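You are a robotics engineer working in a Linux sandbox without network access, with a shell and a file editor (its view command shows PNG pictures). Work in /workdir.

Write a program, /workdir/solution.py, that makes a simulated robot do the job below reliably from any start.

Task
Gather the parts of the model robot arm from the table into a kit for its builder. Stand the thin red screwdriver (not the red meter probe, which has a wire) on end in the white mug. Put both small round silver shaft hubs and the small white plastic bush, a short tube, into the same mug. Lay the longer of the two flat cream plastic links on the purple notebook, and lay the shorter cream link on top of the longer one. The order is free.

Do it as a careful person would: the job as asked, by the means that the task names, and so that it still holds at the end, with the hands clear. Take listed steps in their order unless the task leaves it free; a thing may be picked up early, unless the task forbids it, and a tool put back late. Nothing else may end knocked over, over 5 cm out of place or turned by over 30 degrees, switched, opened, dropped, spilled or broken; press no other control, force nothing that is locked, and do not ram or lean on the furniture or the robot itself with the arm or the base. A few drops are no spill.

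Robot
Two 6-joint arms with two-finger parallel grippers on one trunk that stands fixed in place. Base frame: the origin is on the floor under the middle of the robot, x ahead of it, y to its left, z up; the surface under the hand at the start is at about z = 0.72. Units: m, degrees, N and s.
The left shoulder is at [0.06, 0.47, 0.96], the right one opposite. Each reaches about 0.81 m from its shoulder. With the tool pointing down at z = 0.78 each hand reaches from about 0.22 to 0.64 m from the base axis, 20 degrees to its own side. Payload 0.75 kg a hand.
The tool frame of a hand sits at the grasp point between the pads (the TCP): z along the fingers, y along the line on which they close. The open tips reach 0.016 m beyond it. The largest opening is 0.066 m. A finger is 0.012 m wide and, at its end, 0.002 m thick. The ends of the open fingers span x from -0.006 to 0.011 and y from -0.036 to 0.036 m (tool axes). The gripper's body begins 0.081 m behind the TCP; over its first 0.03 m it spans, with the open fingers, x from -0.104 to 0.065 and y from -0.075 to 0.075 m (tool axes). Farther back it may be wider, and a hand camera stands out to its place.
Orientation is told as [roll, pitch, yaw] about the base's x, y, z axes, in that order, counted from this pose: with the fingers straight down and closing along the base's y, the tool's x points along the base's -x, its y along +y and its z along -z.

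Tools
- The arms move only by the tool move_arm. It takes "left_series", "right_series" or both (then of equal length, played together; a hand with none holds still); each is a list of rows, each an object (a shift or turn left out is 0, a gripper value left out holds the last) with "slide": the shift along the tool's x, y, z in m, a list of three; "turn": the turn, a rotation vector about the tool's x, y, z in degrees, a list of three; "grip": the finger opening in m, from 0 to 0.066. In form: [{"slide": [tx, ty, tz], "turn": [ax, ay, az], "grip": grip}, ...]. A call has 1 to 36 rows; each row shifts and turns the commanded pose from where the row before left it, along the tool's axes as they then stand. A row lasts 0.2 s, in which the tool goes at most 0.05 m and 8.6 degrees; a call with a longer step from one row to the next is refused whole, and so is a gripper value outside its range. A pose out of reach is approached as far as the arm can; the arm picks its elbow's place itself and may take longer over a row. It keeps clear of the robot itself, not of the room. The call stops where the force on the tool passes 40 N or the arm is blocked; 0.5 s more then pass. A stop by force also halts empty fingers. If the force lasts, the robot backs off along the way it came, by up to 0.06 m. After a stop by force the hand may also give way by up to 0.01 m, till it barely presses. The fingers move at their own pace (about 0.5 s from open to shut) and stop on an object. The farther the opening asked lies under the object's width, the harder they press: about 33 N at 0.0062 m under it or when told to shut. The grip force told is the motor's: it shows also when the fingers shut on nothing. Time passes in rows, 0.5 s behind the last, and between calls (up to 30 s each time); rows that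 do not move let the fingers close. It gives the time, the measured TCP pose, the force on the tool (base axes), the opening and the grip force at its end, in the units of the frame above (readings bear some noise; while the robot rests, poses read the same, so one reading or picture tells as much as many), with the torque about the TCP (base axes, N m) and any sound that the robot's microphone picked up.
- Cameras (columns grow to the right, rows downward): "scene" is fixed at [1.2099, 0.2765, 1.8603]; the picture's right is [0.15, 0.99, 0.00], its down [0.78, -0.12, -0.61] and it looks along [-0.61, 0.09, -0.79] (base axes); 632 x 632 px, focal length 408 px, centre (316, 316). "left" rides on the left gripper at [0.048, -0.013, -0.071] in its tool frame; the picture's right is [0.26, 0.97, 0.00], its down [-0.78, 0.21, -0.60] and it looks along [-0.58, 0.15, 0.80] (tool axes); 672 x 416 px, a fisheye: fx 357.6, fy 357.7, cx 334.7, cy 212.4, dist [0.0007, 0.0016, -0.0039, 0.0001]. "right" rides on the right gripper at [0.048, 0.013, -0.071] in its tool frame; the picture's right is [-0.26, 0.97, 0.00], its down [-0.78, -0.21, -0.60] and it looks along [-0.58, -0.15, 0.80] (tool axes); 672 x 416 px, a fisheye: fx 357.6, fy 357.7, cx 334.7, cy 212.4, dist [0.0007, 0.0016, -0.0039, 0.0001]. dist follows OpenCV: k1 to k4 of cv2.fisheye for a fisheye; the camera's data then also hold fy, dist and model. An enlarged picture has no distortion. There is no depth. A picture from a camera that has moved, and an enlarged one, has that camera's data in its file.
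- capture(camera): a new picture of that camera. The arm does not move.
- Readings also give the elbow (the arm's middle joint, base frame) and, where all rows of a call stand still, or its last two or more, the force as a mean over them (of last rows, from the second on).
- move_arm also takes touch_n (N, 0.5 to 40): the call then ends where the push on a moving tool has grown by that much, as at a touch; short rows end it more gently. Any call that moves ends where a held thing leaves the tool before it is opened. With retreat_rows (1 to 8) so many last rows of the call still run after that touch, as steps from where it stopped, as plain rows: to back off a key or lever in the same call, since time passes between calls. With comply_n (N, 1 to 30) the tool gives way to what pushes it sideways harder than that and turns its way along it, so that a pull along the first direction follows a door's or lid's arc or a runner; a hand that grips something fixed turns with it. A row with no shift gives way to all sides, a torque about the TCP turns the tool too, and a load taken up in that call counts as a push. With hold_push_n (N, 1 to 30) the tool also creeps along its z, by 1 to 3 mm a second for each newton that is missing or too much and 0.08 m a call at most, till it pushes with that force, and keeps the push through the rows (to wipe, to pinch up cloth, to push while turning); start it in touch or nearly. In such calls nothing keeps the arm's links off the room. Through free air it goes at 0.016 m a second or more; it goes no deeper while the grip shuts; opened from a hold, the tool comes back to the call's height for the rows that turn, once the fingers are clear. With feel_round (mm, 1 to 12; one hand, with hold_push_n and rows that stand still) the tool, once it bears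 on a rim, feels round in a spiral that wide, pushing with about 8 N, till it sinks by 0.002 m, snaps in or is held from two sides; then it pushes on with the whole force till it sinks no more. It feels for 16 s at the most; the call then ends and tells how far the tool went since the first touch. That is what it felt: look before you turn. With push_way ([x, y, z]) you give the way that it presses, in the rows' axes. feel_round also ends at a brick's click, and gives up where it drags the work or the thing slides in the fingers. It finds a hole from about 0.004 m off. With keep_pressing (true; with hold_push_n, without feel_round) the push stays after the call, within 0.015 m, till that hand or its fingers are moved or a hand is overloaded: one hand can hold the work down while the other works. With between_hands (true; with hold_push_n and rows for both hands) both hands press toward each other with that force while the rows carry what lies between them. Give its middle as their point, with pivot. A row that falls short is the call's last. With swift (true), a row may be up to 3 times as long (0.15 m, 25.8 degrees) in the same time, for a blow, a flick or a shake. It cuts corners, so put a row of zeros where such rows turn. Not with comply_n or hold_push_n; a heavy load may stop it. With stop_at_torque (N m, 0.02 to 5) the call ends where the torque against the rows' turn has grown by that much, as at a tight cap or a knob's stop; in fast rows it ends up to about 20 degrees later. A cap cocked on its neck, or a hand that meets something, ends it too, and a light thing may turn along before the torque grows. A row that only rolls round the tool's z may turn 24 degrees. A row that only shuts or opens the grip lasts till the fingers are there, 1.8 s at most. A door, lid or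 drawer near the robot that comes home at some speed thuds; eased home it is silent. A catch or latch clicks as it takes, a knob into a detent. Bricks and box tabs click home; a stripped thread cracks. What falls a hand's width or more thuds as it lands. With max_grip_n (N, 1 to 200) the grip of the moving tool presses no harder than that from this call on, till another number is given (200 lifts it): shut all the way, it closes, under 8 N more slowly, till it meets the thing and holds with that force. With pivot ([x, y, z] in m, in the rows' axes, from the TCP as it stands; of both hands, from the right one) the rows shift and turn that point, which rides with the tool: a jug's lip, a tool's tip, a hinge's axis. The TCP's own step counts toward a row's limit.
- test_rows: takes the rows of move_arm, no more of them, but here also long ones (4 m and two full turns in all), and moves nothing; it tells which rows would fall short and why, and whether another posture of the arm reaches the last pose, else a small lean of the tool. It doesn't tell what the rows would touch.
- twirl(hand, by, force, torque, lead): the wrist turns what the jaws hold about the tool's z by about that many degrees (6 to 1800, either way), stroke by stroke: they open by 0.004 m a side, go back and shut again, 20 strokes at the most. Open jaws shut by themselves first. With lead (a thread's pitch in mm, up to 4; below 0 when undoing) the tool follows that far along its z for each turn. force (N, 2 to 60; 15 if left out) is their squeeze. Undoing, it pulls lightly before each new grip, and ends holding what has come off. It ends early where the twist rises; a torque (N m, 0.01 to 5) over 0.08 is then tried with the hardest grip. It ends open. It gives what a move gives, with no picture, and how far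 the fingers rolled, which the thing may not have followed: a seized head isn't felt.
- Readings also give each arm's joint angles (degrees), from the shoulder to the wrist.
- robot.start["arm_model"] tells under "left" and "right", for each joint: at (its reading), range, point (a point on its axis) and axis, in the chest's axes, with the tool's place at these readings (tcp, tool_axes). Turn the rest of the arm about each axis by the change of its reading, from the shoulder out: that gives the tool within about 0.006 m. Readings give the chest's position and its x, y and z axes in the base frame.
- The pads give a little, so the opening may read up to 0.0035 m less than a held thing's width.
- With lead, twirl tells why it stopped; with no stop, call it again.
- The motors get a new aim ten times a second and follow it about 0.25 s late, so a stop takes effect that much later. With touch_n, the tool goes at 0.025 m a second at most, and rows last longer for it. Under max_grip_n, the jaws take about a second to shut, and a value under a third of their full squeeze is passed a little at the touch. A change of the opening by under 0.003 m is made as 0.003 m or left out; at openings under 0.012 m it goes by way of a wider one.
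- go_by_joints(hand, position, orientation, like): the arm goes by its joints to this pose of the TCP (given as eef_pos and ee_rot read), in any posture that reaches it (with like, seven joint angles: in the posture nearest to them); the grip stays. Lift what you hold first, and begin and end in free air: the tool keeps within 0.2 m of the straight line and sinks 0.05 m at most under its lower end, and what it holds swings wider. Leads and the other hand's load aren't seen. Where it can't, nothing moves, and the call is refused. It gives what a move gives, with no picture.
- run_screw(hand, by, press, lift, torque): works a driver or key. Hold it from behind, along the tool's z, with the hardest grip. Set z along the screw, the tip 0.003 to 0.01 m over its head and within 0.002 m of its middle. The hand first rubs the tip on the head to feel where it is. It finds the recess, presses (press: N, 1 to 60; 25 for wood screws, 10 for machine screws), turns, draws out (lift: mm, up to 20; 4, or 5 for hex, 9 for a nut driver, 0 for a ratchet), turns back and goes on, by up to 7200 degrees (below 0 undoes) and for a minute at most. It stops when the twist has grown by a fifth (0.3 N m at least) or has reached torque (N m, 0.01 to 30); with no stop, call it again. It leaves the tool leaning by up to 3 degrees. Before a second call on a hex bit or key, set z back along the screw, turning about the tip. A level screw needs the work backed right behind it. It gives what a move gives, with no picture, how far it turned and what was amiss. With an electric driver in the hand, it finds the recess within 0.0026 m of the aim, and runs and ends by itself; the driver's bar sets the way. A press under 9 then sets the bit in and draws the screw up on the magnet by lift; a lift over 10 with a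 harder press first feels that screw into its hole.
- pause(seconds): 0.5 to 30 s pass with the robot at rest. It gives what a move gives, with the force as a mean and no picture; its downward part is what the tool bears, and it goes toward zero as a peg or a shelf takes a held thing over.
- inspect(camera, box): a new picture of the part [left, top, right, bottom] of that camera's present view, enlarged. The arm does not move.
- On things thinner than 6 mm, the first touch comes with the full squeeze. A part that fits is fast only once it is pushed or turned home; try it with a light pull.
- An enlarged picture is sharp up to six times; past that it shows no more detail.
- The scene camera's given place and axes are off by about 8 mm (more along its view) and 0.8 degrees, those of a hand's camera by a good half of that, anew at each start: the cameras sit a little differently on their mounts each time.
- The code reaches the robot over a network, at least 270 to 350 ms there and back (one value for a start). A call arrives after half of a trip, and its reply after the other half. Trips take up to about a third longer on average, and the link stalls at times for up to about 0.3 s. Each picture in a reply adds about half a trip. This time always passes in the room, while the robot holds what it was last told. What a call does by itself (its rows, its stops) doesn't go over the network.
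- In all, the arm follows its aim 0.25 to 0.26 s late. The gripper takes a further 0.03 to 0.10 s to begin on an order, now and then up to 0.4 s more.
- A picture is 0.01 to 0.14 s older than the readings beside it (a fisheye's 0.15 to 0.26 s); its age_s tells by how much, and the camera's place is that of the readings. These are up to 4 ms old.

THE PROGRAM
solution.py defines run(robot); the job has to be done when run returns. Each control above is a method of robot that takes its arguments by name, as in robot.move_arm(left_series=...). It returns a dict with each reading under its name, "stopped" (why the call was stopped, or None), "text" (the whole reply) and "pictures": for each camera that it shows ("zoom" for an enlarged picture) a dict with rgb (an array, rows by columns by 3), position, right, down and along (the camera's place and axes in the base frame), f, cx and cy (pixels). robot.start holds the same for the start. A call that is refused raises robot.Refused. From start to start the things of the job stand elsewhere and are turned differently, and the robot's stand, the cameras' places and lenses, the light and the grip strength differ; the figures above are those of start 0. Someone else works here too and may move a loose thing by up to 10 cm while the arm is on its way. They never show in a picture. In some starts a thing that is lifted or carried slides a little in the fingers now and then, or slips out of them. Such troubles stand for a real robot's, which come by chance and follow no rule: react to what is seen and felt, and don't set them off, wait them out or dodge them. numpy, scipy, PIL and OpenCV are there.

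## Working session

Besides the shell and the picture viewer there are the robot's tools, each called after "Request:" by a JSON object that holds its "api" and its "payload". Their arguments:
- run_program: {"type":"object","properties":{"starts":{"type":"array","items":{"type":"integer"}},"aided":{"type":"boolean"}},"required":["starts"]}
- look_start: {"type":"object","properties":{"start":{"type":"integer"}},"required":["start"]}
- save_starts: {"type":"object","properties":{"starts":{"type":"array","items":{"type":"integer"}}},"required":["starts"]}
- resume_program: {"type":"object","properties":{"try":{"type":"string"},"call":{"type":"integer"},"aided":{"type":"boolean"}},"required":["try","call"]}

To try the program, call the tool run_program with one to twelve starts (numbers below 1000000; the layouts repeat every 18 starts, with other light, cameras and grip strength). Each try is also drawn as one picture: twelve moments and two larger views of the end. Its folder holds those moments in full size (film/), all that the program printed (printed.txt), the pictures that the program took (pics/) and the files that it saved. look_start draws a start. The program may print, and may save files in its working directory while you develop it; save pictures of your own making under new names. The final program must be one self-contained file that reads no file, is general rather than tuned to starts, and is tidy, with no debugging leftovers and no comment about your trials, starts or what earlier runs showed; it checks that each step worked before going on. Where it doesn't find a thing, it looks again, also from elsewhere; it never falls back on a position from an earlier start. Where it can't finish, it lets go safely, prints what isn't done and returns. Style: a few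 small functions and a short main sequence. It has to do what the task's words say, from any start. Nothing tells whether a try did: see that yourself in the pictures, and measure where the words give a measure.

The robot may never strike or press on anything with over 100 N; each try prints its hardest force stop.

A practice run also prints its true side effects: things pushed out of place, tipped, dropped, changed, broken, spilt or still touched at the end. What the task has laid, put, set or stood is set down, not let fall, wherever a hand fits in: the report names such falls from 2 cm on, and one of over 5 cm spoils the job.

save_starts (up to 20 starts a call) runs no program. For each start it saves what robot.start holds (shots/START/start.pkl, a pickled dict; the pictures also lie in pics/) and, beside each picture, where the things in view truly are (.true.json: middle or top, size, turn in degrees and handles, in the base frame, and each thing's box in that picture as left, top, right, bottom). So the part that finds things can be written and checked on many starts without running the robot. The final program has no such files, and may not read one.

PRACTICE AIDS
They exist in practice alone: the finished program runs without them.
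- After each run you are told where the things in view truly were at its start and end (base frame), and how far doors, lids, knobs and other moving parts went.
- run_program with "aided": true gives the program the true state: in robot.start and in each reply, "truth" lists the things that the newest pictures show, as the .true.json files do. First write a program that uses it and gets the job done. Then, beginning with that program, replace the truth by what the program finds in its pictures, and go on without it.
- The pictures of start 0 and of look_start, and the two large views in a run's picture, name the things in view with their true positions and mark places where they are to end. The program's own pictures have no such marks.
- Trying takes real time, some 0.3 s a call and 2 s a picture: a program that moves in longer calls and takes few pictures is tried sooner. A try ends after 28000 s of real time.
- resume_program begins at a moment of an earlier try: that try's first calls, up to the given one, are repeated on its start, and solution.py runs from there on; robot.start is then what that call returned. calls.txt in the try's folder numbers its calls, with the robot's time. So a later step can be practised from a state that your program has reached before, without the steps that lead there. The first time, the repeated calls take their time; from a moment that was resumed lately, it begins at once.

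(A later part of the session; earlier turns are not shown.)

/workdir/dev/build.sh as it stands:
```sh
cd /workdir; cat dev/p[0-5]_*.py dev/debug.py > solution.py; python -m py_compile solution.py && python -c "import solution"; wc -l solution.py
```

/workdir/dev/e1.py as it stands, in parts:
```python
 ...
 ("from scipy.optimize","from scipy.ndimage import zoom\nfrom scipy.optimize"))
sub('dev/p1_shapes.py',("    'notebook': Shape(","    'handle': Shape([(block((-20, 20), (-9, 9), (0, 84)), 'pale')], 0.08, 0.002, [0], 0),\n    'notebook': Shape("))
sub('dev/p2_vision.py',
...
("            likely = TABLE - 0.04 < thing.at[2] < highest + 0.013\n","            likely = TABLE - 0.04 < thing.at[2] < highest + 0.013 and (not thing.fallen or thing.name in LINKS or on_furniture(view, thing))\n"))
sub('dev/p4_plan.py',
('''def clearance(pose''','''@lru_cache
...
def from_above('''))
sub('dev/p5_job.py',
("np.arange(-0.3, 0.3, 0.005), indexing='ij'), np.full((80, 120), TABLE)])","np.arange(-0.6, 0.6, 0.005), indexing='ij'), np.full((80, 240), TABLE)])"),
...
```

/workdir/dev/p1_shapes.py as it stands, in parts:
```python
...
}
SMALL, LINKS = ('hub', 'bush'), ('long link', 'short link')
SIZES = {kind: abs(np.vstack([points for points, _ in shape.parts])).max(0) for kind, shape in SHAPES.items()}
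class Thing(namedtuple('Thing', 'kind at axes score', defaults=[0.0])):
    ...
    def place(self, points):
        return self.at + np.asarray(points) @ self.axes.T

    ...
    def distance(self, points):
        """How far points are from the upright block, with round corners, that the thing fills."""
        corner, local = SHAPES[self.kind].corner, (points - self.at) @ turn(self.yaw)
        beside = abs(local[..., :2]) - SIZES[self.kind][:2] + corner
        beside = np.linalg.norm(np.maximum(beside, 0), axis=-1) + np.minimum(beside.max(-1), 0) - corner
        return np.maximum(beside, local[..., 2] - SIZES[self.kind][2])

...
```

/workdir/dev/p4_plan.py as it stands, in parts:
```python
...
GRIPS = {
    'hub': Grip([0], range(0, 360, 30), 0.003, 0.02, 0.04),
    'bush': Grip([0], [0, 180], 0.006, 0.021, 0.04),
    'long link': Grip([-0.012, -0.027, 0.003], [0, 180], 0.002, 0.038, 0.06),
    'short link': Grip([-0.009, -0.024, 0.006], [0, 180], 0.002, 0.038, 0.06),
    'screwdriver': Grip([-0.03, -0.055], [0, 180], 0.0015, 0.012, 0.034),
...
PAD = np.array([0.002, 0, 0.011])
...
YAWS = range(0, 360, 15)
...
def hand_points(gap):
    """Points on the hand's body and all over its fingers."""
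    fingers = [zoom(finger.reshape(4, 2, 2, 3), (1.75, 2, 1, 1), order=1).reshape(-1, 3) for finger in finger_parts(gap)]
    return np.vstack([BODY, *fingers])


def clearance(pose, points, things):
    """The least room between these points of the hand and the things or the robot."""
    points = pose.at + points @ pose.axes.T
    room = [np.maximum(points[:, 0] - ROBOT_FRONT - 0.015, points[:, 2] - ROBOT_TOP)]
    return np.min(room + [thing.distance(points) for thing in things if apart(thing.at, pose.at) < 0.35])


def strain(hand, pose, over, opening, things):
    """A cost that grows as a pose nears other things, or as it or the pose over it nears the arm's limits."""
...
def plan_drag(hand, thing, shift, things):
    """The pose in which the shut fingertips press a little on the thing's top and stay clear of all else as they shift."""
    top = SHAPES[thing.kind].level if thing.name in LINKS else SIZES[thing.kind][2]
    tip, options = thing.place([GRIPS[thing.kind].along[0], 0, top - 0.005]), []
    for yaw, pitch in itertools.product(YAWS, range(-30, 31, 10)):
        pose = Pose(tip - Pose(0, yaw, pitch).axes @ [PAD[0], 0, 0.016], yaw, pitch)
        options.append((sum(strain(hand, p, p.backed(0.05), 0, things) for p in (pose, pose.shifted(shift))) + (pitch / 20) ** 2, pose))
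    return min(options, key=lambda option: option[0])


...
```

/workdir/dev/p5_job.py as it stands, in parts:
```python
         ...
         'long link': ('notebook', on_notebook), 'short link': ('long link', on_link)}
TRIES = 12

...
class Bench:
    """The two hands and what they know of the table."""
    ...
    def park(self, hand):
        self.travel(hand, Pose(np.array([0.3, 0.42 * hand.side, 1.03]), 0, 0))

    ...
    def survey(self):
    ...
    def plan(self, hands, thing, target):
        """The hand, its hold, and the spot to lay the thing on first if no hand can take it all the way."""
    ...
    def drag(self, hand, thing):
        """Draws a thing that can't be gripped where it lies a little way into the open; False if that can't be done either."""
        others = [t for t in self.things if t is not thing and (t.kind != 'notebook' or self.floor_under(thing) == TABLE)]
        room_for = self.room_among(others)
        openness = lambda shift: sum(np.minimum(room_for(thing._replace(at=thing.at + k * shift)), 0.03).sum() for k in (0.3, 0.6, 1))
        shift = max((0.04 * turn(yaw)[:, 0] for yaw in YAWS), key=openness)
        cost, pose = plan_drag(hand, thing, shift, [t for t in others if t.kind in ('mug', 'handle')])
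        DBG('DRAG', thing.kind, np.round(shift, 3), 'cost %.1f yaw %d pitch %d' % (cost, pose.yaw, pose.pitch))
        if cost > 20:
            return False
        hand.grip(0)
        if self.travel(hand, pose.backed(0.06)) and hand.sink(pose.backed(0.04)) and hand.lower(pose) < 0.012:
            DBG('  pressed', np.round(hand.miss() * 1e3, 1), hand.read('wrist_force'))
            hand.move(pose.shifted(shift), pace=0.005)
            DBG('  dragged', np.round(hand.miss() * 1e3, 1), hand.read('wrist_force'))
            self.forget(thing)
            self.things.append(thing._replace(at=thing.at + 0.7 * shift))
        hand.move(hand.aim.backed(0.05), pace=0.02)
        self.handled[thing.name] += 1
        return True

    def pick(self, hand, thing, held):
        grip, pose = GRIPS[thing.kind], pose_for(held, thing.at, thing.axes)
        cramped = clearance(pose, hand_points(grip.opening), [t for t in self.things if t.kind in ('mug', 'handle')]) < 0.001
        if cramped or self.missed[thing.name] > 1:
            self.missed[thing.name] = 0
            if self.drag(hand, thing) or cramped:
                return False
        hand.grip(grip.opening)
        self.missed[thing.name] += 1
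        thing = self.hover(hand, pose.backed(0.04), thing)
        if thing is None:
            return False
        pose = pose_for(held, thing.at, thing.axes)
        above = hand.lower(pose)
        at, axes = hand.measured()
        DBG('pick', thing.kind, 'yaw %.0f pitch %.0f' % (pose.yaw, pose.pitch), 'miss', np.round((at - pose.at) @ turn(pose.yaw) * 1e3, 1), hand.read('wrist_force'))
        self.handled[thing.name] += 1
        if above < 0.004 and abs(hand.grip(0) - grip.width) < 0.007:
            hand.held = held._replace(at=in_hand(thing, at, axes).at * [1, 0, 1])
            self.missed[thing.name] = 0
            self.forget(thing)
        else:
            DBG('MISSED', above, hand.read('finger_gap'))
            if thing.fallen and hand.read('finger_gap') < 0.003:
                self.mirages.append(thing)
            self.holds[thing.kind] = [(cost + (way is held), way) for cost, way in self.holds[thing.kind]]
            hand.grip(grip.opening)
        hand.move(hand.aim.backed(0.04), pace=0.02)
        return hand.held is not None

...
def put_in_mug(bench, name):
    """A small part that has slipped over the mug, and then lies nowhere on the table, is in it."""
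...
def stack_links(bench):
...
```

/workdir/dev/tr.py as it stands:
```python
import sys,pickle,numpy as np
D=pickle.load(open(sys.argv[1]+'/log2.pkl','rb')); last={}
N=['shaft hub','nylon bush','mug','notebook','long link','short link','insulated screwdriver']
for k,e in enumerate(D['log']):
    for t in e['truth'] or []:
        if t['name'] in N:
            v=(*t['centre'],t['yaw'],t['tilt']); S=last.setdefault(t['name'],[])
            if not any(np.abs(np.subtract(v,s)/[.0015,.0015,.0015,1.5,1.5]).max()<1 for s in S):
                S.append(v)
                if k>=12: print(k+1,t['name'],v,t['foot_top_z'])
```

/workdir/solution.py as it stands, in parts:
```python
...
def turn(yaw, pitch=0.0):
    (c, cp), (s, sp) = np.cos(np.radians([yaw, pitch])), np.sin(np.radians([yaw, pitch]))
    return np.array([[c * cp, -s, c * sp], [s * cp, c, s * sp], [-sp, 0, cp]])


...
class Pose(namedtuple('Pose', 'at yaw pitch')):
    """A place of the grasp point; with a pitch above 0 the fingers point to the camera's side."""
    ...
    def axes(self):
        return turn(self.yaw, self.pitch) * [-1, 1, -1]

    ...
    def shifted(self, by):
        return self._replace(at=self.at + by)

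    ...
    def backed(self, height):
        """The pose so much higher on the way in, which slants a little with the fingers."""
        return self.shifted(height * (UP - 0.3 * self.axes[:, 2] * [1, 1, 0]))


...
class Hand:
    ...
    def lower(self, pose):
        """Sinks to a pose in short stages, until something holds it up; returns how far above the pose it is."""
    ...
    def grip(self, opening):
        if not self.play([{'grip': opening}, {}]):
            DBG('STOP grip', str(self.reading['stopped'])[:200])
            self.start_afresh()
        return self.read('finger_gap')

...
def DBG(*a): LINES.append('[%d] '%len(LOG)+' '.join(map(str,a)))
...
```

```bash
cd /workdir; cat > dev/e2.py <<'E'
import sys; sys.path.insert(0,'dev'); from sub import sub
sub('dev/p5_job.py',
("""        shift = max((0.04 * turn(yaw)[:, 0] for yaw in YAWS), key=openness)
        cost, pose = plan_drag(hand, thing, shift, [t for t in others if t.kind in ('mug', 'handle')])
        DBG('DRAG', thing.kind, np.round(shift, 3), 'cost %.1f yaw %d pitch %d' % (cost, pose.yaw, pose.pitch))
        if cost > 20:
            return False
""","""        shifts = sorted((0.04 * turn(yaw)[:, 0] for yaw in YAWS), key=openness)[-4:]
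        cost, pose, shift = min((plan_drag(hand, thing, shift, others) for shift in shifts[::-1]), key=lambda plan: plan[0] // 3)
        DBG('DRAG', thing.kind, np.round(shift, 3), 'cost %.1f yaw %d pitch %d' % (cost, pose.yaw, pose.pitch))
        if cost > 15:
            return False
"""),
("hand.lower(pose) < 0.012:","hand.lower(pose) < 0.016:"),
("""        cramped = clearance(pose, hand_points(grip.opening), [t for t in self.things if t.kind in ('mug', 'handle')]) < 0.001
        if cramped or self.missed[thing.name] > 1:
            self.missed[thing.name] = 0
            if self.drag(hand, thing) or cramped:
                return False
""","""        points = pose.at + hand_points(grip.opening) @ pose.axes.T
        in_the_way = {t.kind for t in self.things if t is not thing and t.distance(points).min() < (0.001 if t.kind in MUG else -0.003)}
        if in_the_way & MUG or self.missed[thing.name] > (-1 if in_the_way else 1):
            self.missed[thing.name] = -1
            if self.drag(hand, thing) or in_the_way & MUG:
                return False
"""),("TRIES = 12","TRIES = 15"))
sub('dev/p1_shapes.py',("SMALL, LINKS = ('hub', 'bush'), ('long link', 'short link')","SMALL, LINKS, MUG = ('hub', 'bush'), ('long link', 'short link'), {'mug', 'handle'}"))
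sub('dev/p4_plan.py',('''    """The pose in which the shut fingertips press a little on the thing's top and stay clear of all else as they shift."""
''','''    """The cost, the pose and the shift with which the shut fingertips best press on the thing's top and draw it along."""
'''),
("""    tip, options = thing.place([GRIPS[thing.kind].along[0], 0, top - 0.005]), []
    for yaw, pitch in itertools.product(YAWS, range(-30, 31, 10)):
        pose = Pose(tip - Pose(0, yaw, pitch).axes @ [PAD[0], 0, 0.016], yaw, pitch)
        options.append((sum(strain(hand, p, p.backed(0.05), 0, things) for p in (pose, pose.shifted(shift))) + (pitch / 20) ** 2, pose))
    return min(options, key=lambda option: option[0])
""","""    tip, mug = thing.place([GRIPS[thing.kind].along[0], 0, top - 0.005]), [t for t in things if t.kind in MUG]
    poses = [Pose(tip - Pose(0, yaw, pitch).axes @ [PAD[0], 0, 0.016], yaw, pitch) for yaw in YAWS for pitch in range(-40, 41, 10)]
    cost = lambda pose: (pose.pitch / 25) ** 2 + sum(strain(hand, p, p.backed(0.05), 0, mug) for p in (pose, pose.shifted(shift)))
    return min(((min(cost(pose), 99), pose, shift) for pose in poses), key=lambda plan: plan[0])
"""))
E
python dev/e2.py; sh dev/build.sh
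cat > dev/tail_resume.py <<'E'

def _run(robot):
    for n in ('left', 'right'):
        robot.move_arm(**{n + '_series': [{'slide': [0, 0, -0.02]}] * 4})
    pics = {n: robot.capture(camera=n) for n in ('left', 'right')}
    robot.start = dict(robot.pause(seconds=0.5), pictures={n: pics[n]['pictures'][n] for n in pics})
    bench = Bench(robot); bench.survey()
    step = STEP
    bench.handled['long link' if step == 'links' else step] += 1
    print(stack_links(bench) if step == 'links' else put_in_mug(bench, step))
    bench.park(bench.busy)
E
cat dev/tail_resume.py >> solution.py; echo "STEP='hub'" >> solution.py; sed -n 80,86p runs/016_start83/calls.txt; grep -v "stage\|confirm" runs/016_start55/dbg.txt | sed -n 8,45p | cut -c1-100
```

```text
1178 solution.py
80 202.2 s move_arm
81 204.6 s move_arm
82 206.2 s move_arm
83 209.1 s move_arm
84 210.7 s move_arm
85 211.1 s inspect
86 213.3 s move_arm
[15] pick hub yaw 30 pitch 10 miss [-3.3 -0.5 -1.2] [-14.7, -8.5, 8.4]
[15] FORCED hub
[15] STOP right None [ -2.2   0.6 -14.1  -7.4  36.9  -3.3] [12.2, 18.2, 0.0, 103.0, -0.8, 62.1, -16.
[15] SLIPPED hub [ 0.451 -0.388  0.871]
[15] plan hub [ 0.451 -0.388  0.72 ] 0 [38.5, inf, inf, inf] right None
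[17] plan hub [ 0.314 -0.153  0.72 ] -2 [0.0, inf] right None
[19] plan hub [ 0.316 -0.153  0.72 ] -2 [0.0] right None
[20] pick hub yaw -2 pitch 10 miss [ 0.1 -0.5 -0.1] [-6.3, -7.4, 6.5]
[21] place hub yaw 0 pitch 0 miss [ 1.   0.1 -0.7] 0.0179
[22] plan hub [ 0.412 -0.354  0.72 ] -1 [2.8, inf] right None
[24] plan hub [ 0.412 -0.354  0.72 ] 0 [2.8] right None
[25] pick hub yaw 120 pitch 20 miss [-0.3 -0.6 -0.1] [-11.3, -5.0, 6.6]
[25] FORCED hub
[25] STOP right None [ -47.4   37.1  -51.8 -321.3 -151.8   -2.6] [30.4, 17.6, 0.0, 116.0, -27.2, 52.
[25] SLIPPED hub [ 0.404 -0.35   0.835]
[25] plan hub [ 0.404 -0.35   0.72 ] 0 [2.8, inf] right None
[27] plan hub [ 0.379 -0.369  0.72 ] -1 [2.6, inf] right None
[29] plan hub [ 0.378 -0.37   0.72 ] 0 [2.6] right None
[30] pick hub yaw 0 pitch -0 miss [-0.8 -1.6 -0.1] [0.2, -2.1, 6.7]
[31] DOUBT mug
[32] search mug right [ 0.45 -0.39]
[33] search mug right [ 0.45 -0.39]
[34] search mug right [ 0.45 -0.39]
[36] place hub yaw 60 pitch 0 miss [-0.3  1.1 -0.3] 0.0179
[37] plan bush [ 0.323 -0.308  0.72 ] 49 [0.0, inf] right None
[39] plan bush [ 0.324 -0.308  0.72 ] 49 [0.0] right None
[40] pick bush yaw 50 pitch 10 miss [ 0.5 -1.1 -0.8] [2.6, 1.3, 5.3]
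[41] place bush yaw 60 pitch 0 miss [1.8 0.7 0.1] 0.0199
[42] plan long link [0.32  0.055 0.72 ] -54 [0.8, inf] right None
[44] plan long link [0.33  0.056 0.72 ] -53 [0.9] right None
[45] pick long link yaw -53 pitch 30 miss [-0.8  2.6  2.8] [-3.4, -5.1, 5.4]
[45] FORCED long link
[45] STOP right None [  -76.4    52.9     3.7   620.4   541.7 -1508.6] [49.8, 44.8, 0.0, 67.6, 0.5, 
[45] SLIPPED long link [ 0.438 -0.024  0.823]
[45] plan long link [ 0.438 -0.024  0.735] 0 [3.2, 6.2] right None
[47] plan long link [0.433 0.006 0.735] 97 [2.0, 10.8] right None
[49] plan long link [0.43  0.005 0.735] 97 [2.4] right None
[50] pick long link yaw -83 pitch 20 miss [-2.1  1.9  0.3] [-5.4, -7.6, 3.8]
```

Request:
{"api": "resume_program", "payload": {"try": "016_start83", "call": 83, "aided": true}}

```text
start 83: the program ran to its end; ended at 458 s after 96 calls; force stops 0; side effects: none; picture: runs/018_start83/film.png
truly, at the start (base frame, m): insulated screwdriver middle [0.461, 0.295, 0.726], turned -29.0 degrees; mug middle [0.341, -0.405, 0.767], turned 142.0 degrees; motor stand middle [0.797, 0.854, 0.799], turned -98.0 degrees; shaft hub middle [0.327, -0.105, 0.726], turned 5.0 degrees; shaft hub middle [0.332, -0.215, 0.726], turned -139.0 degrees; nylon bush middle [0.438, -0.233, 0.73], turned 24.0 degrees; long link middle [0.335, 0.081, 0.728], turned 9.0 degrees; notebook middle [0.499, -0.11, 0.729], turned -90.0 degrees; short link middle [0.375, 0.17, 0.728], turned 158.0 degrees; circuit board middle [0.57, 0.11, 0.726], turned -85.0 degrees
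truly, at the end (base frame, m): insulated screwdriver middle [0.461, 0.295, 0.726], turned -29.0 degrees; mug middle [0.346, -0.402, 0.767], turned 135.0 degrees; motor stand middle [0.797, 0.854, 0.799], turned -98.0 degrees; shaft hub middle [0.357, -0.418, 0.737], turned -30.0 degrees; shaft hub middle [0.378, -0.427, 0.733], turned -150.0 degrees; nylon bush middle [0.438, -0.233, 0.73], turned 24.0 degrees; long link middle [0.335, 0.081, 0.728], turned 9.0 degrees; notebook middle [0.499, -0.11, 0.729], turned -90.0 degrees; short link middle [0.375, 0.17, 0.728], turned 158.0 degrees; wiring sheet middle [0.6, -0.38, 0.72], its own corners [[0.534, -0.27, 0.72], [0.519, -0.48, 0.721], [0.666, -0.49, 0.721], [0.681, -0.28, 0.72]], 100% lying open; test probe middle [0.554, 0.64, 0.726], turned -90.0 degrees
truly, parts that move: spray button slides from 0 (shut) to 6 (open) mm: -0 at the start, -0 to -0 on the way, -0 at the end; space bar slides from 0 (shut) to 2 (open) mm: -0 at the start, -0 to -0 on the way, -0 at the end; enter key slides from 0 (shut) to 2 (open) mm: -0 at the start, -0 to -0 on the way, -0 at the end
True
```

Request:
{"api": "resume_program", "payload": {"try": "016_start55", "call": 85, "aided": true}}

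```text
start 55: the program ran to its end; ended at 364 s after 55 calls; force stops 0; side effects: none; picture: runs/019_start55/film.png
truly, at the start (base frame, m): insulated screwdriver middle [0.384, 0.364, 0.726], turned 43.0 degrees; mug middle [0.43, -0.388, 0.767], turned 175.0 degrees; motor stand middle [0.797, 0.854, 0.799], turned -98.0 degrees; shaft hub middle [0.311, -0.153, 0.726], turned -138.0 degrees; shaft hub middle [0.404, -0.24, 0.726], turned -127.0 degrees; nylon bush middle [0.32, -0.308, 0.73], turned -130.0 degrees; long link middle [0.328, 0.056, 0.728], turned -53.0 degrees; notebook middle [0.516, -0.077, 0.729], turned 89.0 degrees; short link middle [0.497, 0.22, 0.728], turned -145.0 degrees; circuit board middle [0.57, 0.11, 0.726], turned -85.0 degrees; spray button middle [0.74, -0.23, 0.844], slid to -0.0 (shut 0.0, open 0.006); wiring sheet middle [0.6, -0.38, 0.72], its own corners [[0.534, -0.27, 0.72], [0.519, -0.48, 0.721], [0.666, -0.49, 0.721], [0.681, -0.28, 0.72]], 100% lying open; cross screwdriver middle [0.68, 0.07, 0.735], turned -86.0 degrees; iron cord middle [0.681, -0.109, 0.726]; alcohol sprayer middle [0.74, -0.23, 0.776], turned -90.0 degrees
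truly, at the end (base frame, m): insulated screwdriver middle [0.384, 0.364, 0.726], turned 43.0 degrees; mug middle [0.43, -0.388, 0.767], turned 175.0 degrees; motor stand middle [0.797, 0.854, 0.799], turned -98.0 degrees; shaft hub middle [0.449, -0.391, 0.733], turned -135.0 degrees; shaft hub middle [0.451, -0.39, 0.745], turned -105.0 degrees; nylon bush middle [0.32, -0.308, 0.73], turned -130.0 degrees; long link middle [0.328, 0.056, 0.728], turned -53.0 degrees; notebook middle [0.516, -0.077, 0.729], turned 89.0 degrees; short link middle [0.497, 0.22, 0.728], turned -145.0 degrees; wiring sheet middle [0.6, -0.38, 0.72], its own corners [[0.534, -0.27, 0.72], [0.519, -0.48, 0.721], [0.666, -0.49, 0.721], [0.681, -0.28, 0.72]], 100% lying open; test probe middle [0.554, 0.64, 0.726], turned -90.0 degrees
truly, parts that move: spray button slides from 0 (shut) to 6 (open) mm: -0 at the start, -0 to -0 on the way, -0 at the end; space bar slides from 0 (shut) to 2 (open) mm: -0 at the start, -0 to -0 on the way, -0 at the end; enter key slides from 0 (shut) to 2 (open) mm: -0 at the start, -0 to -0 on the way, -0 at the end; kitchen scale tare button slides from 0 (shut) to 2 (open) mm: -0 at the start, -0 to -0 on the way, -0 at the end; sprung minus contact slides from 0 (shut) to 4 (open) mm: -0 at the start, -0 to -0 on the way, -0 at the end
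True
```

```bash
cd /workdir; tail -3 solution.py; for r in 018_start83 019_start55; do echo == $r; grep -v "stage\|confirm" runs/$r/dbg.txt | tail -n +5 | cut -c1-125; done; python dev/tr.py runs/018_start83
```

```text
    print(stack_links(bench) if step == 'links' else put_in_mug(bench, step))
    bench.park(bench.busy)
STEP='hub'
== 018_start83
[12] known mug [ 0.352 -0.412] 0.90; handle [ 0.308 -0.375] 0.00; hub [ 0.319 -0.368] 0.98; notebook [ 0.495 -0.107] 0.99; bu
[12] plan hub [ 0.319 -0.368  0.72 ] 13 [11.1, inf, inf, inf] right None
[14] plan hub [ 0.32 -0.37  0.72] 0 [11.0, inf] right None
[14] DRAG hub [ 0.01   0.039 -0.   ] cost 8.9 yaw 255 pitch -30
[14]   pressed [ 0.9  0.7  3.6  2.6 -5.9  2.4] [-6.1, -4.1, 15.8]
[14]   dragged [-2.2 -3.3 -0.8 -3.   5.4 -2.7] [-8.5, -8.4, 5.0]
[14] plan hub [ 0.327 -0.343  0.72 ] 0 [0.9, inf] right None
[16] search hub right [ 0.33 -0.34]
[17] plan hub [ 0.319 -0.367  0.72 ] 6 [11.6, inf, inf, inf] right None
[19] plan hub [ 0.319 -0.368  0.72 ] -9 [10.0, inf] right None
[19] DRAG hub [ 0.01   0.039 -0.   ] cost 7.6 yaw 255 pitch -30
[19]   pressed [ 0.5  0.3  2.1 -2.  -2.6  2.6] [1.1, 1.8, 10.5]
[19]   dragged [-0.8 -2.8 -1.  -3.9  3.   3.7] [-8.9, -7.8, 5.5]
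[19] plan hub [ 0.326 -0.341  0.72 ] -9 [0.8, inf] right None
[21] search hub right [ 0.33 -0.34]
[22] plan hub [ 0.313 -0.369  0.72 ] 8 [9.1, inf, inf, inf] right None
[24] search hub right [ 0.31 -0.37]
[25] plan hub, aslant [ 0.312 -0.37   0.72 ] -92 [8.8, inf] right None
[26] pick hub, aslant yaw -34 pitch -20 miss [ 0.6  0.7 -1. ] [-6.8, -3.6, 8.0]
[27] place hub, aslant yaw 330 pitch 0 miss [-0.1 -1.5 -1.1] 0.0117
== 019_start55
[12] known mug [ 0.45  -0.392] 0.93; handle [ 0.392 -0.387] 0.00; hub [ 0.376 -0.373] 0.98; bush [ 0.322 -0.312] 1.00; notebo
[12] plan hub [ 0.376 -0.373  0.72 ] -4 [1.2, inf] right None
[14] plan hub [ 0.379 -0.371  0.72 ] 0 [2.1] right None
[15] pick hub yaw 120 pitch 20 miss [ 0.6  3.9 -1. ] [-10.0, -4.9, 10.3]
[16] place hub yaw 150 pitch 0 miss [ 2.  -0.3 -1.6] 0.0183
15 shaft hub (0.323, -0.376, 0.728, -126.0, 140) [0.716, 0.74]
20 shaft hub (0.321, -0.376, 0.728, -134.0, 140) [0.714, 0.741]
27 mug (0.346, -0.402, 0.767, 135.0, 0) [0.72, 0.815]
27 shaft hub (0.358, -0.41, 0.852, -26.0, 89) [0.84, 0.864]
27 shaft hub (0.378, -0.427, 0.733, -150.0, 0) [0.727, 0.739]
28 shaft hub (0.357, -0.418, 0.789, -24.0, 89) [0.778, 0.801]
```

```bash
cd /workdir; sed -i "s/^STEP='hub'/STEP='links'/" solution.py; tail -1 solution.py; sed -n 290,297p runs/016_start55/calls.txt | tr '\n' ';'; sed -n 272,277p runs/016_start61/calls.txt| tr '\n' ';'; grep -v "stage\|confirm" runs/016_start55/dbg.txt | grep -A8 "^\[71\]" | cut -c1-110 | head -12
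```

```text
STEP='links'
290 678.5 s inspect;291 687.0 s move_arm;292 688.5 s move_arm;293 688.9 s inspect;294 693.2 s move_arm;295 695.1 s move_arm;296 696.7 s move_arm;297 697.1 s inspect;272 672.6 s move_arm;273 677.1 s move_arm;274 678.9 s move_arm;275 682.5 s move_arm;276 684.2 s move_arm;277 684.5 s inspect;[71] plan long link [ 0.384 -0.035  0.72 ] 92 [7.8, 18.0, 12.2, 10.2] right None
[73] plan long link [ 0.391 -0.033  0.72 ] 92 [16.7, 21.3] right None
[74] DOUBT long link
[74] plan long link [ 0.391 -0.033  0.72 ] 92 [16.7, 26.1, 21.3, 19.4] right None
[76] plan long link [ 0.39  -0.033  0.72 ] 92 [15.9, 20.4] right None
[77] pick long link yaw -88 pitch 20 miss [-3.5  4.  10.8] [-13.2, -15.8, 16.8]
[77] MISSED 0.010772884100589075 0.0593
[77] plan long link [ 0.39  -0.033  0.72 ] 92 [16.2, 24.8, 20.4, 18.5] right None
[79] plan long link [ 0.388 -0.031  0.72 ] 92 [12.4, 16.6] right None
```

Request:
{"api": "resume_program", "payload": {"try": "016_start55", "call": 295, "aided": true}}

```text
start 55: the program ran to its end; ended at 1058 s after 168 calls; force stops 6, the hardest at 51 N; side effects: none; picture: runs/020_start55/film.png
truly, at the start (base frame, m): insulated screwdriver middle [0.384, 0.364, 0.726], turned 43.0 degrees; mug middle [0.43, -0.388, 0.767], turned 175.0 degrees; motor stand middle [0.797, 0.854, 0.799], turned -98.0 degrees; shaft hub middle [0.311, -0.153, 0.726], turned -138.0 degrees; shaft hub middle [0.404, -0.24, 0.726], turned -127.0 degrees; nylon bush middle [0.32, -0.308, 0.73], turned -130.0 degrees; long link middle [0.328, 0.056, 0.728], turned -53.0 degrees; notebook middle [0.516, -0.077, 0.729], turned 89.0 degrees; short link middle [0.497, 0.22, 0.728], turned -145.0 degrees; circuit board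 middle [0.57, 0.11, 0.726], turned -85.0 degrees; spray button middle [0.74, -0.23, 0.844], slid to -0.0 (shut 0.0, open 0.006); wiring sheet middle [0.6, -0.38, 0.72], its own corners [[0.534, -0.27, 0.72], [0.519, -0.48, 0.721], [0.666, -0.49, 0.721], [0.681, -0.28, 0.72]], 100% lying open; cross screwdriver middle [0.68, 0.07, 0.735], turned -86.0 degrees; iron cord middle [0.681, -0.109, 0.726]; alcohol sprayer middle [0.74, -0.23, 0.776], turned -90.0 degrees
truly, at the end (base frame, m): insulated screwdriver middle [0.384, 0.364, 0.726], turned 43.0 degrees; mug middle [0.459, -0.39, 0.767], turned -179.0 degrees; motor stand middle [0.797, 0.854, 0.799], turned -98.0 degrees; long link middle [0.537, -0.084, 0.744], turned 55.0 degrees; notebook middle [0.533, -0.086, 0.729], turned 85.0 degrees; short link middle [0.516, -0.115, 0.761], turned 55.0 degrees; wiring sheet middle [0.6, -0.38, 0.72], its own corners [[0.534, -0.27, 0.72], [0.519, -0.48, 0.721], [0.666, -0.49, 0.721], [0.681, -0.28, 0.72]], 100% lying open
truly, parts that move: spray button slides from 0 (shut) to 6 (open) mm: -0 at the start, -0 to -0 on the way, -0 at the end; sprung minus contact slides from 0 (shut) to 4 (open) mm: -0 at the start, -0 to -0 on the way, -0 at the end; enter key slides from 0 (shut) to 2 (open) mm: -0 at the start, -0 to -0 on the way, -0 at the end; heat dial turns from 0 (shut) to 270 (open) degrees: 0 at the start, 0 to 0 on the way, 0 at the end; space bar slides from 0 (shut) to 2 (open) mm: -0 at the start, -0 to -0 on the way, -0 at the end
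True
```

Request:
{"api": "resume_program", "payload": {"try": "016_start61", "call": 275, "aided": true}}

```text
start 61: the program ran to its end; ended at 976 s after 114 calls; force stops 0; side effects: none; picture: runs/021_start61/film.png
truly, at the start (base frame, m): insulated screwdriver middle [0.375, 0.438, 0.726], turned -6.0 degrees; mug middle [0.399, -0.211, 0.767], turned -177.0 degrees; motor stand middle [0.847, 0.954, 0.799], turned -98.0 degrees; shaft hub middle [0.399, 0.038, 0.726], turned -134.0 degrees; shaft hub middle [0.413, -0.055, 0.726], turned 177.0 degrees; nylon bush middle [0.406, -0.103, 0.73], turned 81.0 degrees; long link middle [0.399, 0.254, 0.728], turned 124.0 degrees; notebook middle [0.557, -0.035, 0.729], turned 108.0 degrees; short link middle [0.508, 0.112, 0.728], turned 4.0 degrees; circuit board middle [0.62, 0.21, 0.726], turned -85.0 degrees; cross screwdriver middle [0.73, 0.17, 0.735], turned -86.0 degrees
truly, at the end (base frame, m): insulated screwdriver middle [0.375, 0.438, 0.726], turned -6.0 degrees; mug middle [0.399, -0.211, 0.767], turned -177.0 degrees; motor stand middle [0.847, 0.954, 0.799], turned -98.0 degrees; long link middle [0.558, -0.03, 0.744], turned 124.0 degrees; notebook middle [0.556, -0.034, 0.729], turned 109.0 degrees; short link middle [0.572, -0.071, 0.761], turned -161.0 degrees
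truly, parts that move: spray button slides from 0 (shut) to 6 (open) mm: -0 at the start, -0 to -0 on the way, -0 at the end; sprung minus contact slides from 0 (shut) to 4 (open) mm: -0 at the start, -0 to -0 on the way, -0 at the end; enter key slides from 0 (shut) to 2 (open) mm: -0 at the start, -0 to -0 on the way, -0 at the end
True
```

```bash
cd /workdir; for r in 020_start55 021_start61; do echo == $r; grep -v "stage\|confirm" runs/$r/dbg.txt | tail -n +6 | cut -c1-185; done; python dev/tr.py runs/020_start55;  python dev/tr.py runs/021_start61
```

```text
== 020_start55
[6] STOP left None [  57.1  244.1  143.   186.9  -38.5 1049.2] [-16.7, 9.6, 0.0, 62.5, -21.6, 125.6, -30.9]
[6] STOP left None [  56.8  244.   142.6  179.7  -34.2 1047.5] [-16.9, 9.6, 0.0, 62.5, -21.2, 125.6, -31.1]
[6] STOP left None [  59.2  241.4  137.3  163.7  -26.  1025.6] [-16.7, 9.6, 0.0, 63.5, -20.4, 124.9, -31.7]
[7] STOP left None [-101.7  239.2  136.2  125.1   -2.1 1039.8] [-17.5, 9.7, 0.0, 63.4, -18.3, 125.5, -32.9]
[7] STOP left None [-101.9  239.8  135.4  109.7    2.1 1037.5] [-18.0, 9.7, 0.0, 63.3, -17.5, 125.5, -33.2]
[7] STOP left None [-102.1  240.2  135.1  101.8    5.5 1037.5] [-18.3, 9.7, 0.0, 63.3, -17.2, 125.6, -33.4]
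[8] STOP left None [-92.5 383.1 134.1 123.4  98.2 787.8] [-18.8, 9.8, 0.0, 63.3, -16.0, 125.6, -33.6]
[12] fingertips [ 0.6 -2.4 -0.5  2.2]
[12] left eye [0.5 8.9 3.5] offsets [-0.7 -0.   0.   1.9 -0.   0.6]
[12] known mug [ 0.476 -0.397] 0.88; handle [ 0.418 -0.397] 0.00; notebook [ 0.536 -0.094] 0.95; screwdriver [0.38  0.356] 0.95; long link [0.301 0.055] 1.00; short link [0.494 0.214] 0
[12] plan long link [0.301 0.055 0.72 ] -61 [0.6, inf] right None
[14] plan long link [0.311 0.053 0.72 ] -58 [0.5] right None
[15] pick long link yaw -58 pitch 20 miss [-0.4  0.   1.3] [-11.0, -20.1, 7.2]
[15] STOP right stopped in row 5 (right hand): the held thing left the tool; the comma [-220.3  140.3   -6.5  -78.4  -53.7 2223.1] [58.0, 50.7, 0.0, 59.3, 18.6, 64.4, 95.7]
[15] SLIPPED long link [0.316 0.048 0.813]
[15] plan long link [0.316 0.048 0.72 ] 0 [1.1, inf] right None
[17] plan long link [0.298 0.063 0.72 ] -59 [0.5] right None
[18] pick long link yaw -59 pitch 20 miss [-1.1  1.2  0.5] [-11.2, -21.6, 7.3]
[18] STOP right stopped in row 9 (right hand): the held thing left the tool; the comma [-200.7  130.6   -5.4 -281.3 -265.6 2703.9] [57.5, 49.9, 0.0, 60.1, 13.7, 63.2, 66.1]
[18] SLIPPED long link [0.334 0.039 0.813]
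[18] plan long link [0.334 0.039 0.72 ] 0 [0.8, 63.8] right None
[20] plan long link [0.297 0.055 0.72 ] -21 [14.8, 230.6, 20.5, 2.4] left (array([0.34, 0.  ]), 90)
[21] plan long link [0.291 0.058 0.72 ] -23 [260.1, 2.6] left (array([0.34, 0.  ]), 90)
[22] pick long link yaw -23 pitch 10 miss [ 1.6 -2.4  1.7] [0.7, 1.2, 5.6]
[23] held long link e1.00 [1.2 0.1 0.9] [-0.6 -0.7  0.4]
[23] place long link yaw 90 pitch 11 miss [-0.3  1.8  1.9] 0.0374
[23] plan long link [0.34  0.002 0.722] 90 [0.5, inf] right None
[25] plan long link [ 0.343 -0.002  0.72 ] 92 [0.4] right None
[26] pick long link yaw -88 pitch 10 miss [-1.3  0.5  1.5] [-6.5, -13.2, 7.4]
[27] held long link e0.95 [0.6 0.4 2.3] [-0.   0.9  0.2]
[27] place long link yaw -125 pitch 11 miss [2.6 0.8 4.3] 0.0371
[29] plan short link [0.494 0.214 0.72 ] -147 [inf, inf, inf, 2.2] left (array([0.34, 0.  ]), 90)
[30] plan short link [0.494 0.216 0.72 ] -147 [inf, 2.3] left (array([0.34, 0.  ]), 90)
[31] pick short link yaw -146 pitch 10 miss [ 0.3 -2.2 -0.1] [-11.0, 5.0, 6.1]
[32] held short link e0.99 [-5.8  0.1  0. ] [ 0.2  0.4 -0.2]
[32] place short link yaw 90 pitch 10 miss [-1.   1.2  1. ] 0.0371
[32] plan short link [0.339 0.001 0.721] 90 [0.3, inf] right None
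[34] plan short link [0.346 0.001 0.72 ] 92 [0.1] right None
[35] pick short link yaw -88 pitch 10 miss [-2.9  0.6  2.5] [-4.7, -8.2, 5.2]
[36] held short link e0.95 [0.1 0.5 2.7] [-0.1  0.8  0.6]
[36] place short link yaw -125 pitch 11 miss [-0.7  0.4  1.7] 0.0374
[37] balance [ 0.8 -0.2 -0.6] short link 0.0 0.97
== 021_start61
[12] plan long link [0.478 0.153 0.72 ] -178 [inf, 27.7, inf, 27.5] left (array([0.36, 0.03]), 90)
[13] plan long link [0.482 0.156 0.72 ] -177 [22.7, 21.9] left (array([0.36, 0.03]), 90)
[13] DRAG long link [ 0.    0.04 -0.  ] cost 0.0 yaw 0 pitch 0
[13]   pressed [ 1.9 -1.4  4.8 -4.8 -6.2  1.5] [-11.8, 6.7, 12.0]
[13]   dragged [  3.2 -10.8   4.9 -19.6 -21.5  -1.5] [14.3, -14.0, 8.9]
[13] plan long link [0.482 0.184 0.72 ] -177 [inf, 5.1] left None
[15] plan long link [0.477 0.197 0.72 ] -177 [5.4] left None
[16] pick long link yaw -177 pitch 40 miss [-0.2  0.7 -0.4] [-8.0, 6.2, 8.8]
[17] held long link e1.00 [-1.2  0.1  0.1] [-0.4  0.8  0.2]
[17] place long link yaw 123 pitch 39 miss [2.6 0.  2.3] 0.035
[19] plan short link [0.502 0.112 0.72 ] 4 [inf, inf, inf, 5.2] left (array([0.36, 0.  ]), -90)
[20] plan short link [0.507 0.116 0.72 ] 5 [inf, 5.2] left (array([0.36, 0.  ]), -90)
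[21] pick short link yaw -176 pitch 10 miss [-0.4  0.6  0.3] [-15.5, 13.1, 6.3]
[22] held short link e0.98 [ 0.7 -0.1 -1.6] [-0.  -0.3  0.3]
[22] place short link yaw 90 pitch 10 miss [ 0.4 -1.4  1. ] 0.0383
[22] plan short link [ 0.36  -0.001  0.721] -90 [3.2, inf] right None
[24] plan short link [ 0.361 -0.013  0.72 ] -90 [2.8] right None
[25] pick short link yaw -90 pitch 30 miss [-0.5  0.9  1.1] [-9.6, -15.9, 9.8]
[26] held short link e0.97 [1.2 0.  0.5] [-1.5  0.3  1.5]
[26] place short link yaw -164 pitch 30 miss [ 0.7 -1.6  0.4] 0.0392
[27] balance [-4.1 -1.1 -3.2] short link 0.0 1.0
16 long link (0.295, 0.068, 0.728, -60.0, 0) [0.72, 0.737]
19 long link (0.294, 0.061, 0.728, -22.0, 0) [0.72, 0.737]
23 long link (0.342, -0.001, 0.767, 92.0, 1) [0.757, 0.777]
24 long link (0.342, 0.003, 0.728, 91.0, 0) [0.72, 0.737]
27 long link (0.533, -0.086, 0.789, 54.0, 2) [0.778, 0.8]
28 long link (0.537, -0.084, 0.744, 55.0, 1) [0.735, 0.753]
32 short link (0.346, -0.001, 0.758, 91.0, 1) [0.748, 0.767]
33 short link (0.342, 0.002, 0.728, 91.0, 0) [0.72, 0.737]
36 short link (0.559, -0.142, 0.806, 55.0, 2) [0.796, 0.816]
37 short link (0.516, -0.115, 0.761, 55.0, 1) [0.752, 0.77]
14 long link (0.479, 0.194, 0.728, -177.0, 0) [0.72, 0.737]
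17 long link (0.549, -0.025, 0.786, 123.0, 1) [0.777, 0.795]
18 long link (0.558, -0.03, 0.744, 124.0, 1) [0.734, 0.754]
22 short link (0.363, -0.002, 0.768, -90.0, 1) [0.759, 0.778]
23 short link (0.36, -0.006, 0.728, -90.0, 0) [0.72, 0.737]
26 short link (0.577, -0.125, 0.802, -160.0, 4) [0.79, 0.813]
27 short link (0.572, -0.071, 0.761, -161.0, 1) [0.752, 0.771]
```

```bash
cd /workdir; head -8 runs/020_start55/dbg.txt | cut -c1-220; grep -n -i "stop\|force" runs/020_start55/printed.txt | head; ls runs/020_start55 runs/020_start55/film; for d in runs/01[1-5]_*; do n=$(grep -c "held thing left" $d/dbg.txt 2>/dev/null); [ "$n" != 0 ] && echo $d $(grep "SLIPPED" $d/dbg.txt | cut -d' ' -f3,4 | tr '\n' ' '); done; for d in runs/016_*; do echo $d $(grep -A1 "held thing left" $d/dbg.txt | grep SLIPPED | cut -d' ' -f3,4 | tr '\n' ' '); done
```

```text
[0] STOP left None [ 60.5 201.4 132.7 232.  418.7 -64.4] [-15.4, 9.5, 0.0, 62.2, -24.1, 125.5, -30.3]
[0] STOP left None [ 59.5 202.4 132.2 223.  417.3 -60.7] [-15.8, 9.5, 0.0, 62.2, -23.7, 125.5, -30.4]
[0] STOP left None [ 59.3 202.6 131.  206.3 413.2 -66.6] [-16.3, 9.5, 0.0, 62.2, -22.6, 125.6, -30.6]
[6] fingertips [-0.  -0.1  0.   0.1]
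[6] right eye [ 0.5  1.1 -1.7] offsets [ 0.3 -0.   0.1 -0.8 -0.1 -1.1]
[6] STOP left None [  57.1  244.1  143.   186.9  -38.5 1049.2] [-16.7, 9.6, 0.0, 62.5, -21.6, 125.6, -30.9]
[6] STOP left None [  56.8  244.   142.6  179.7  -34.2 1047.5] [-16.9, 9.6, 0.0, 62.5, -21.2, 125.6, -31.1]
[6] STOP left None [  59.2  241.4  137.3  163.7  -26.  1025.6] [-16.7, 9.6, 0.0, 63.5, -20.4, 124.9, -31.7]
runs/020_start55:
calls.txt
dbg.txt
film
film.png
log2.pkl
pics
printed.txt
solution.py

runs/020_start55/film:
00_214s.png
01_250s.png
02_292s.png
03_325s.png
04_382s.png
05_451s.png
06_536s.png
07_631s.png
08_760s.png
09_845s.png
10_990s.png
11_1058s.png
runs/011_start22 short link short link
runs/011_start23 hub [
runs/011_start27 screwdriver [
runs/011_start28 long link
runs/013_start50 short link
runs/013_start53 long link short link
runs/014_start55 hub [ bush [ long link
runs/015_start66 long link long link
runs/016_start55 long link long link long link long link
runs/016_start56
runs/016_start61
runs/016_start65 short link
runs/016_start78
runs/016_start79
runs/016_start80
runs/016_start81
runs/016_start82 long link
runs/016_start83
```

View /workdir/runs/020_start55/film.png

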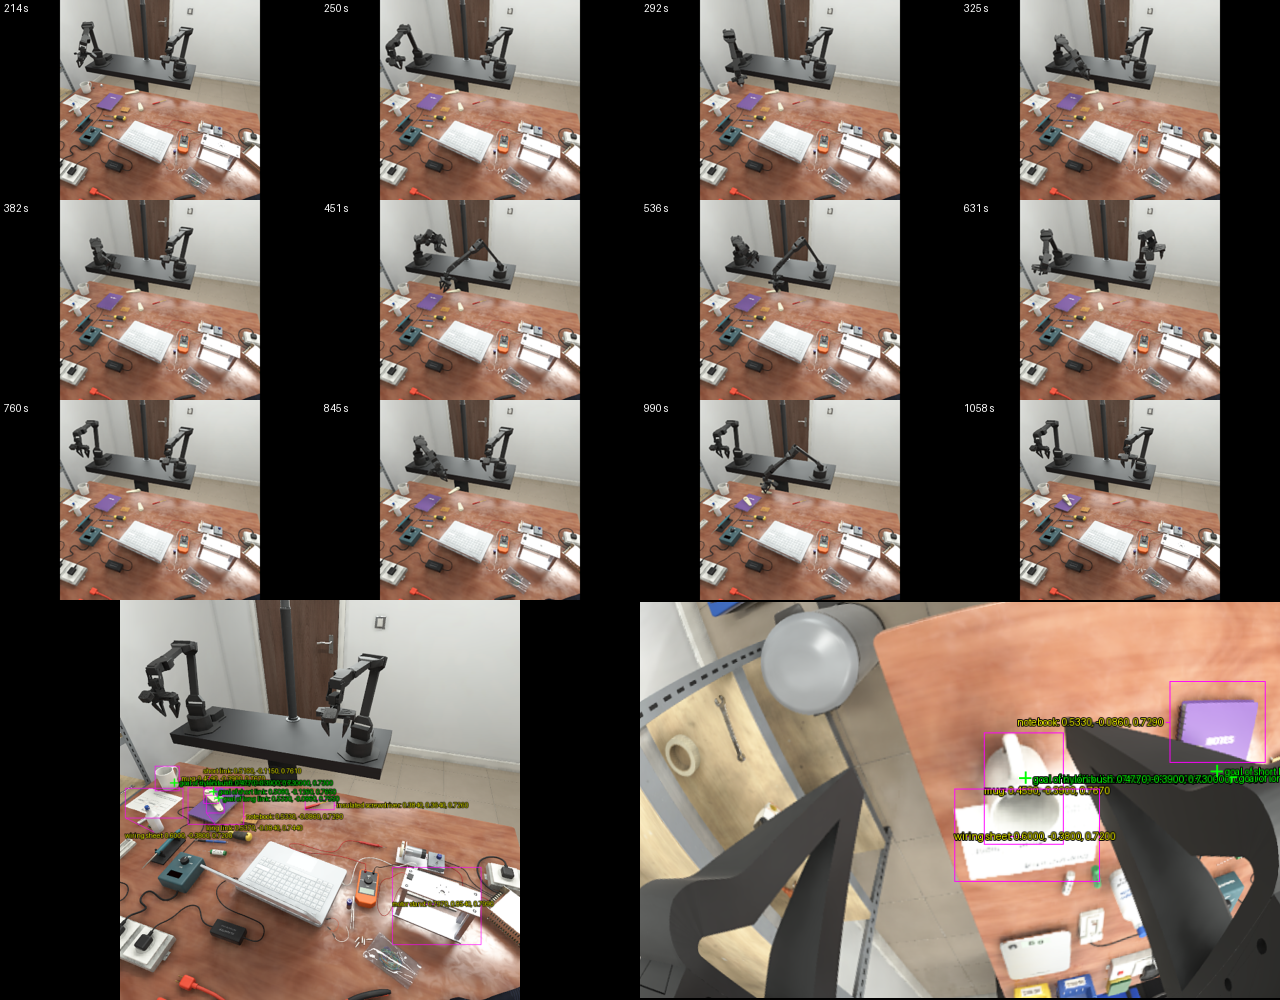

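```bash
cd /workdir; sed -i "s/^STEP='links'/STEP='screwdriver'/" solution.py; tail -1 solution.py
```

```text
STEP='screwdriver'
```

Request:
{"api": "resume_program", "payload": {"try": "016_start79", "call": 197, "aided": true}}

```text
start 79: the program ran to its end; ended at 902 s after 200 calls; force stops 0; side effects: none; picture: runs/022_start79/film.png
truly, at the start (base frame, m): insulated screwdriver middle [0.375, 0.438, 0.726], turned -6.0 degrees; mug middle [0.399, -0.211, 0.767], turned -177.0 degrees; motor stand middle [0.847, 0.954, 0.799], turned -98.0 degrees; shaft hub middle [0.399, 0.038, 0.726], turned -134.0 degrees; shaft hub middle [0.413, -0.055, 0.726], turned 177.0 degrees; nylon bush middle [0.406, -0.103, 0.73], turned 81.0 degrees; long link middle [0.399, 0.254, 0.728], turned 124.0 degrees; notebook middle [0.557, -0.035, 0.729], turned 108.0 degrees; short link middle [0.508, 0.112, 0.728], turned 4.0 degrees; circuit board middle [0.62, 0.21, 0.726], turned -85.0 degrees
truly, at the end (base frame, m): insulated screwdriver middle [0.436, -0.062, 0.733], turned 115.0 degrees; mug middle [0.399, -0.211, 0.767], turned -177.0 degrees; motor stand middle [0.847, 0.954, 0.799], turned -98.0 degrees; nylon bush middle [0.419, -0.19, 0.74], turned -9.0 degrees; long link middle [0.555, -0.036, 0.744], turned -58.0 degrees; notebook middle [0.557, -0.032, 0.729], turned 109.0 degrees; short link middle [0.532, -0.005, 0.761], turned -71.0 degrees
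truly, parts that move: spray button slides from 0 (shut) to 6 (open) mm: -0 at the start, -0 to -0 on the way, -0 at the end; top pedestal drawer slides from 0 (shut) to 455 (open) mm: 0 at the start, 0 to 0 on the way, 0 at the end
False
```

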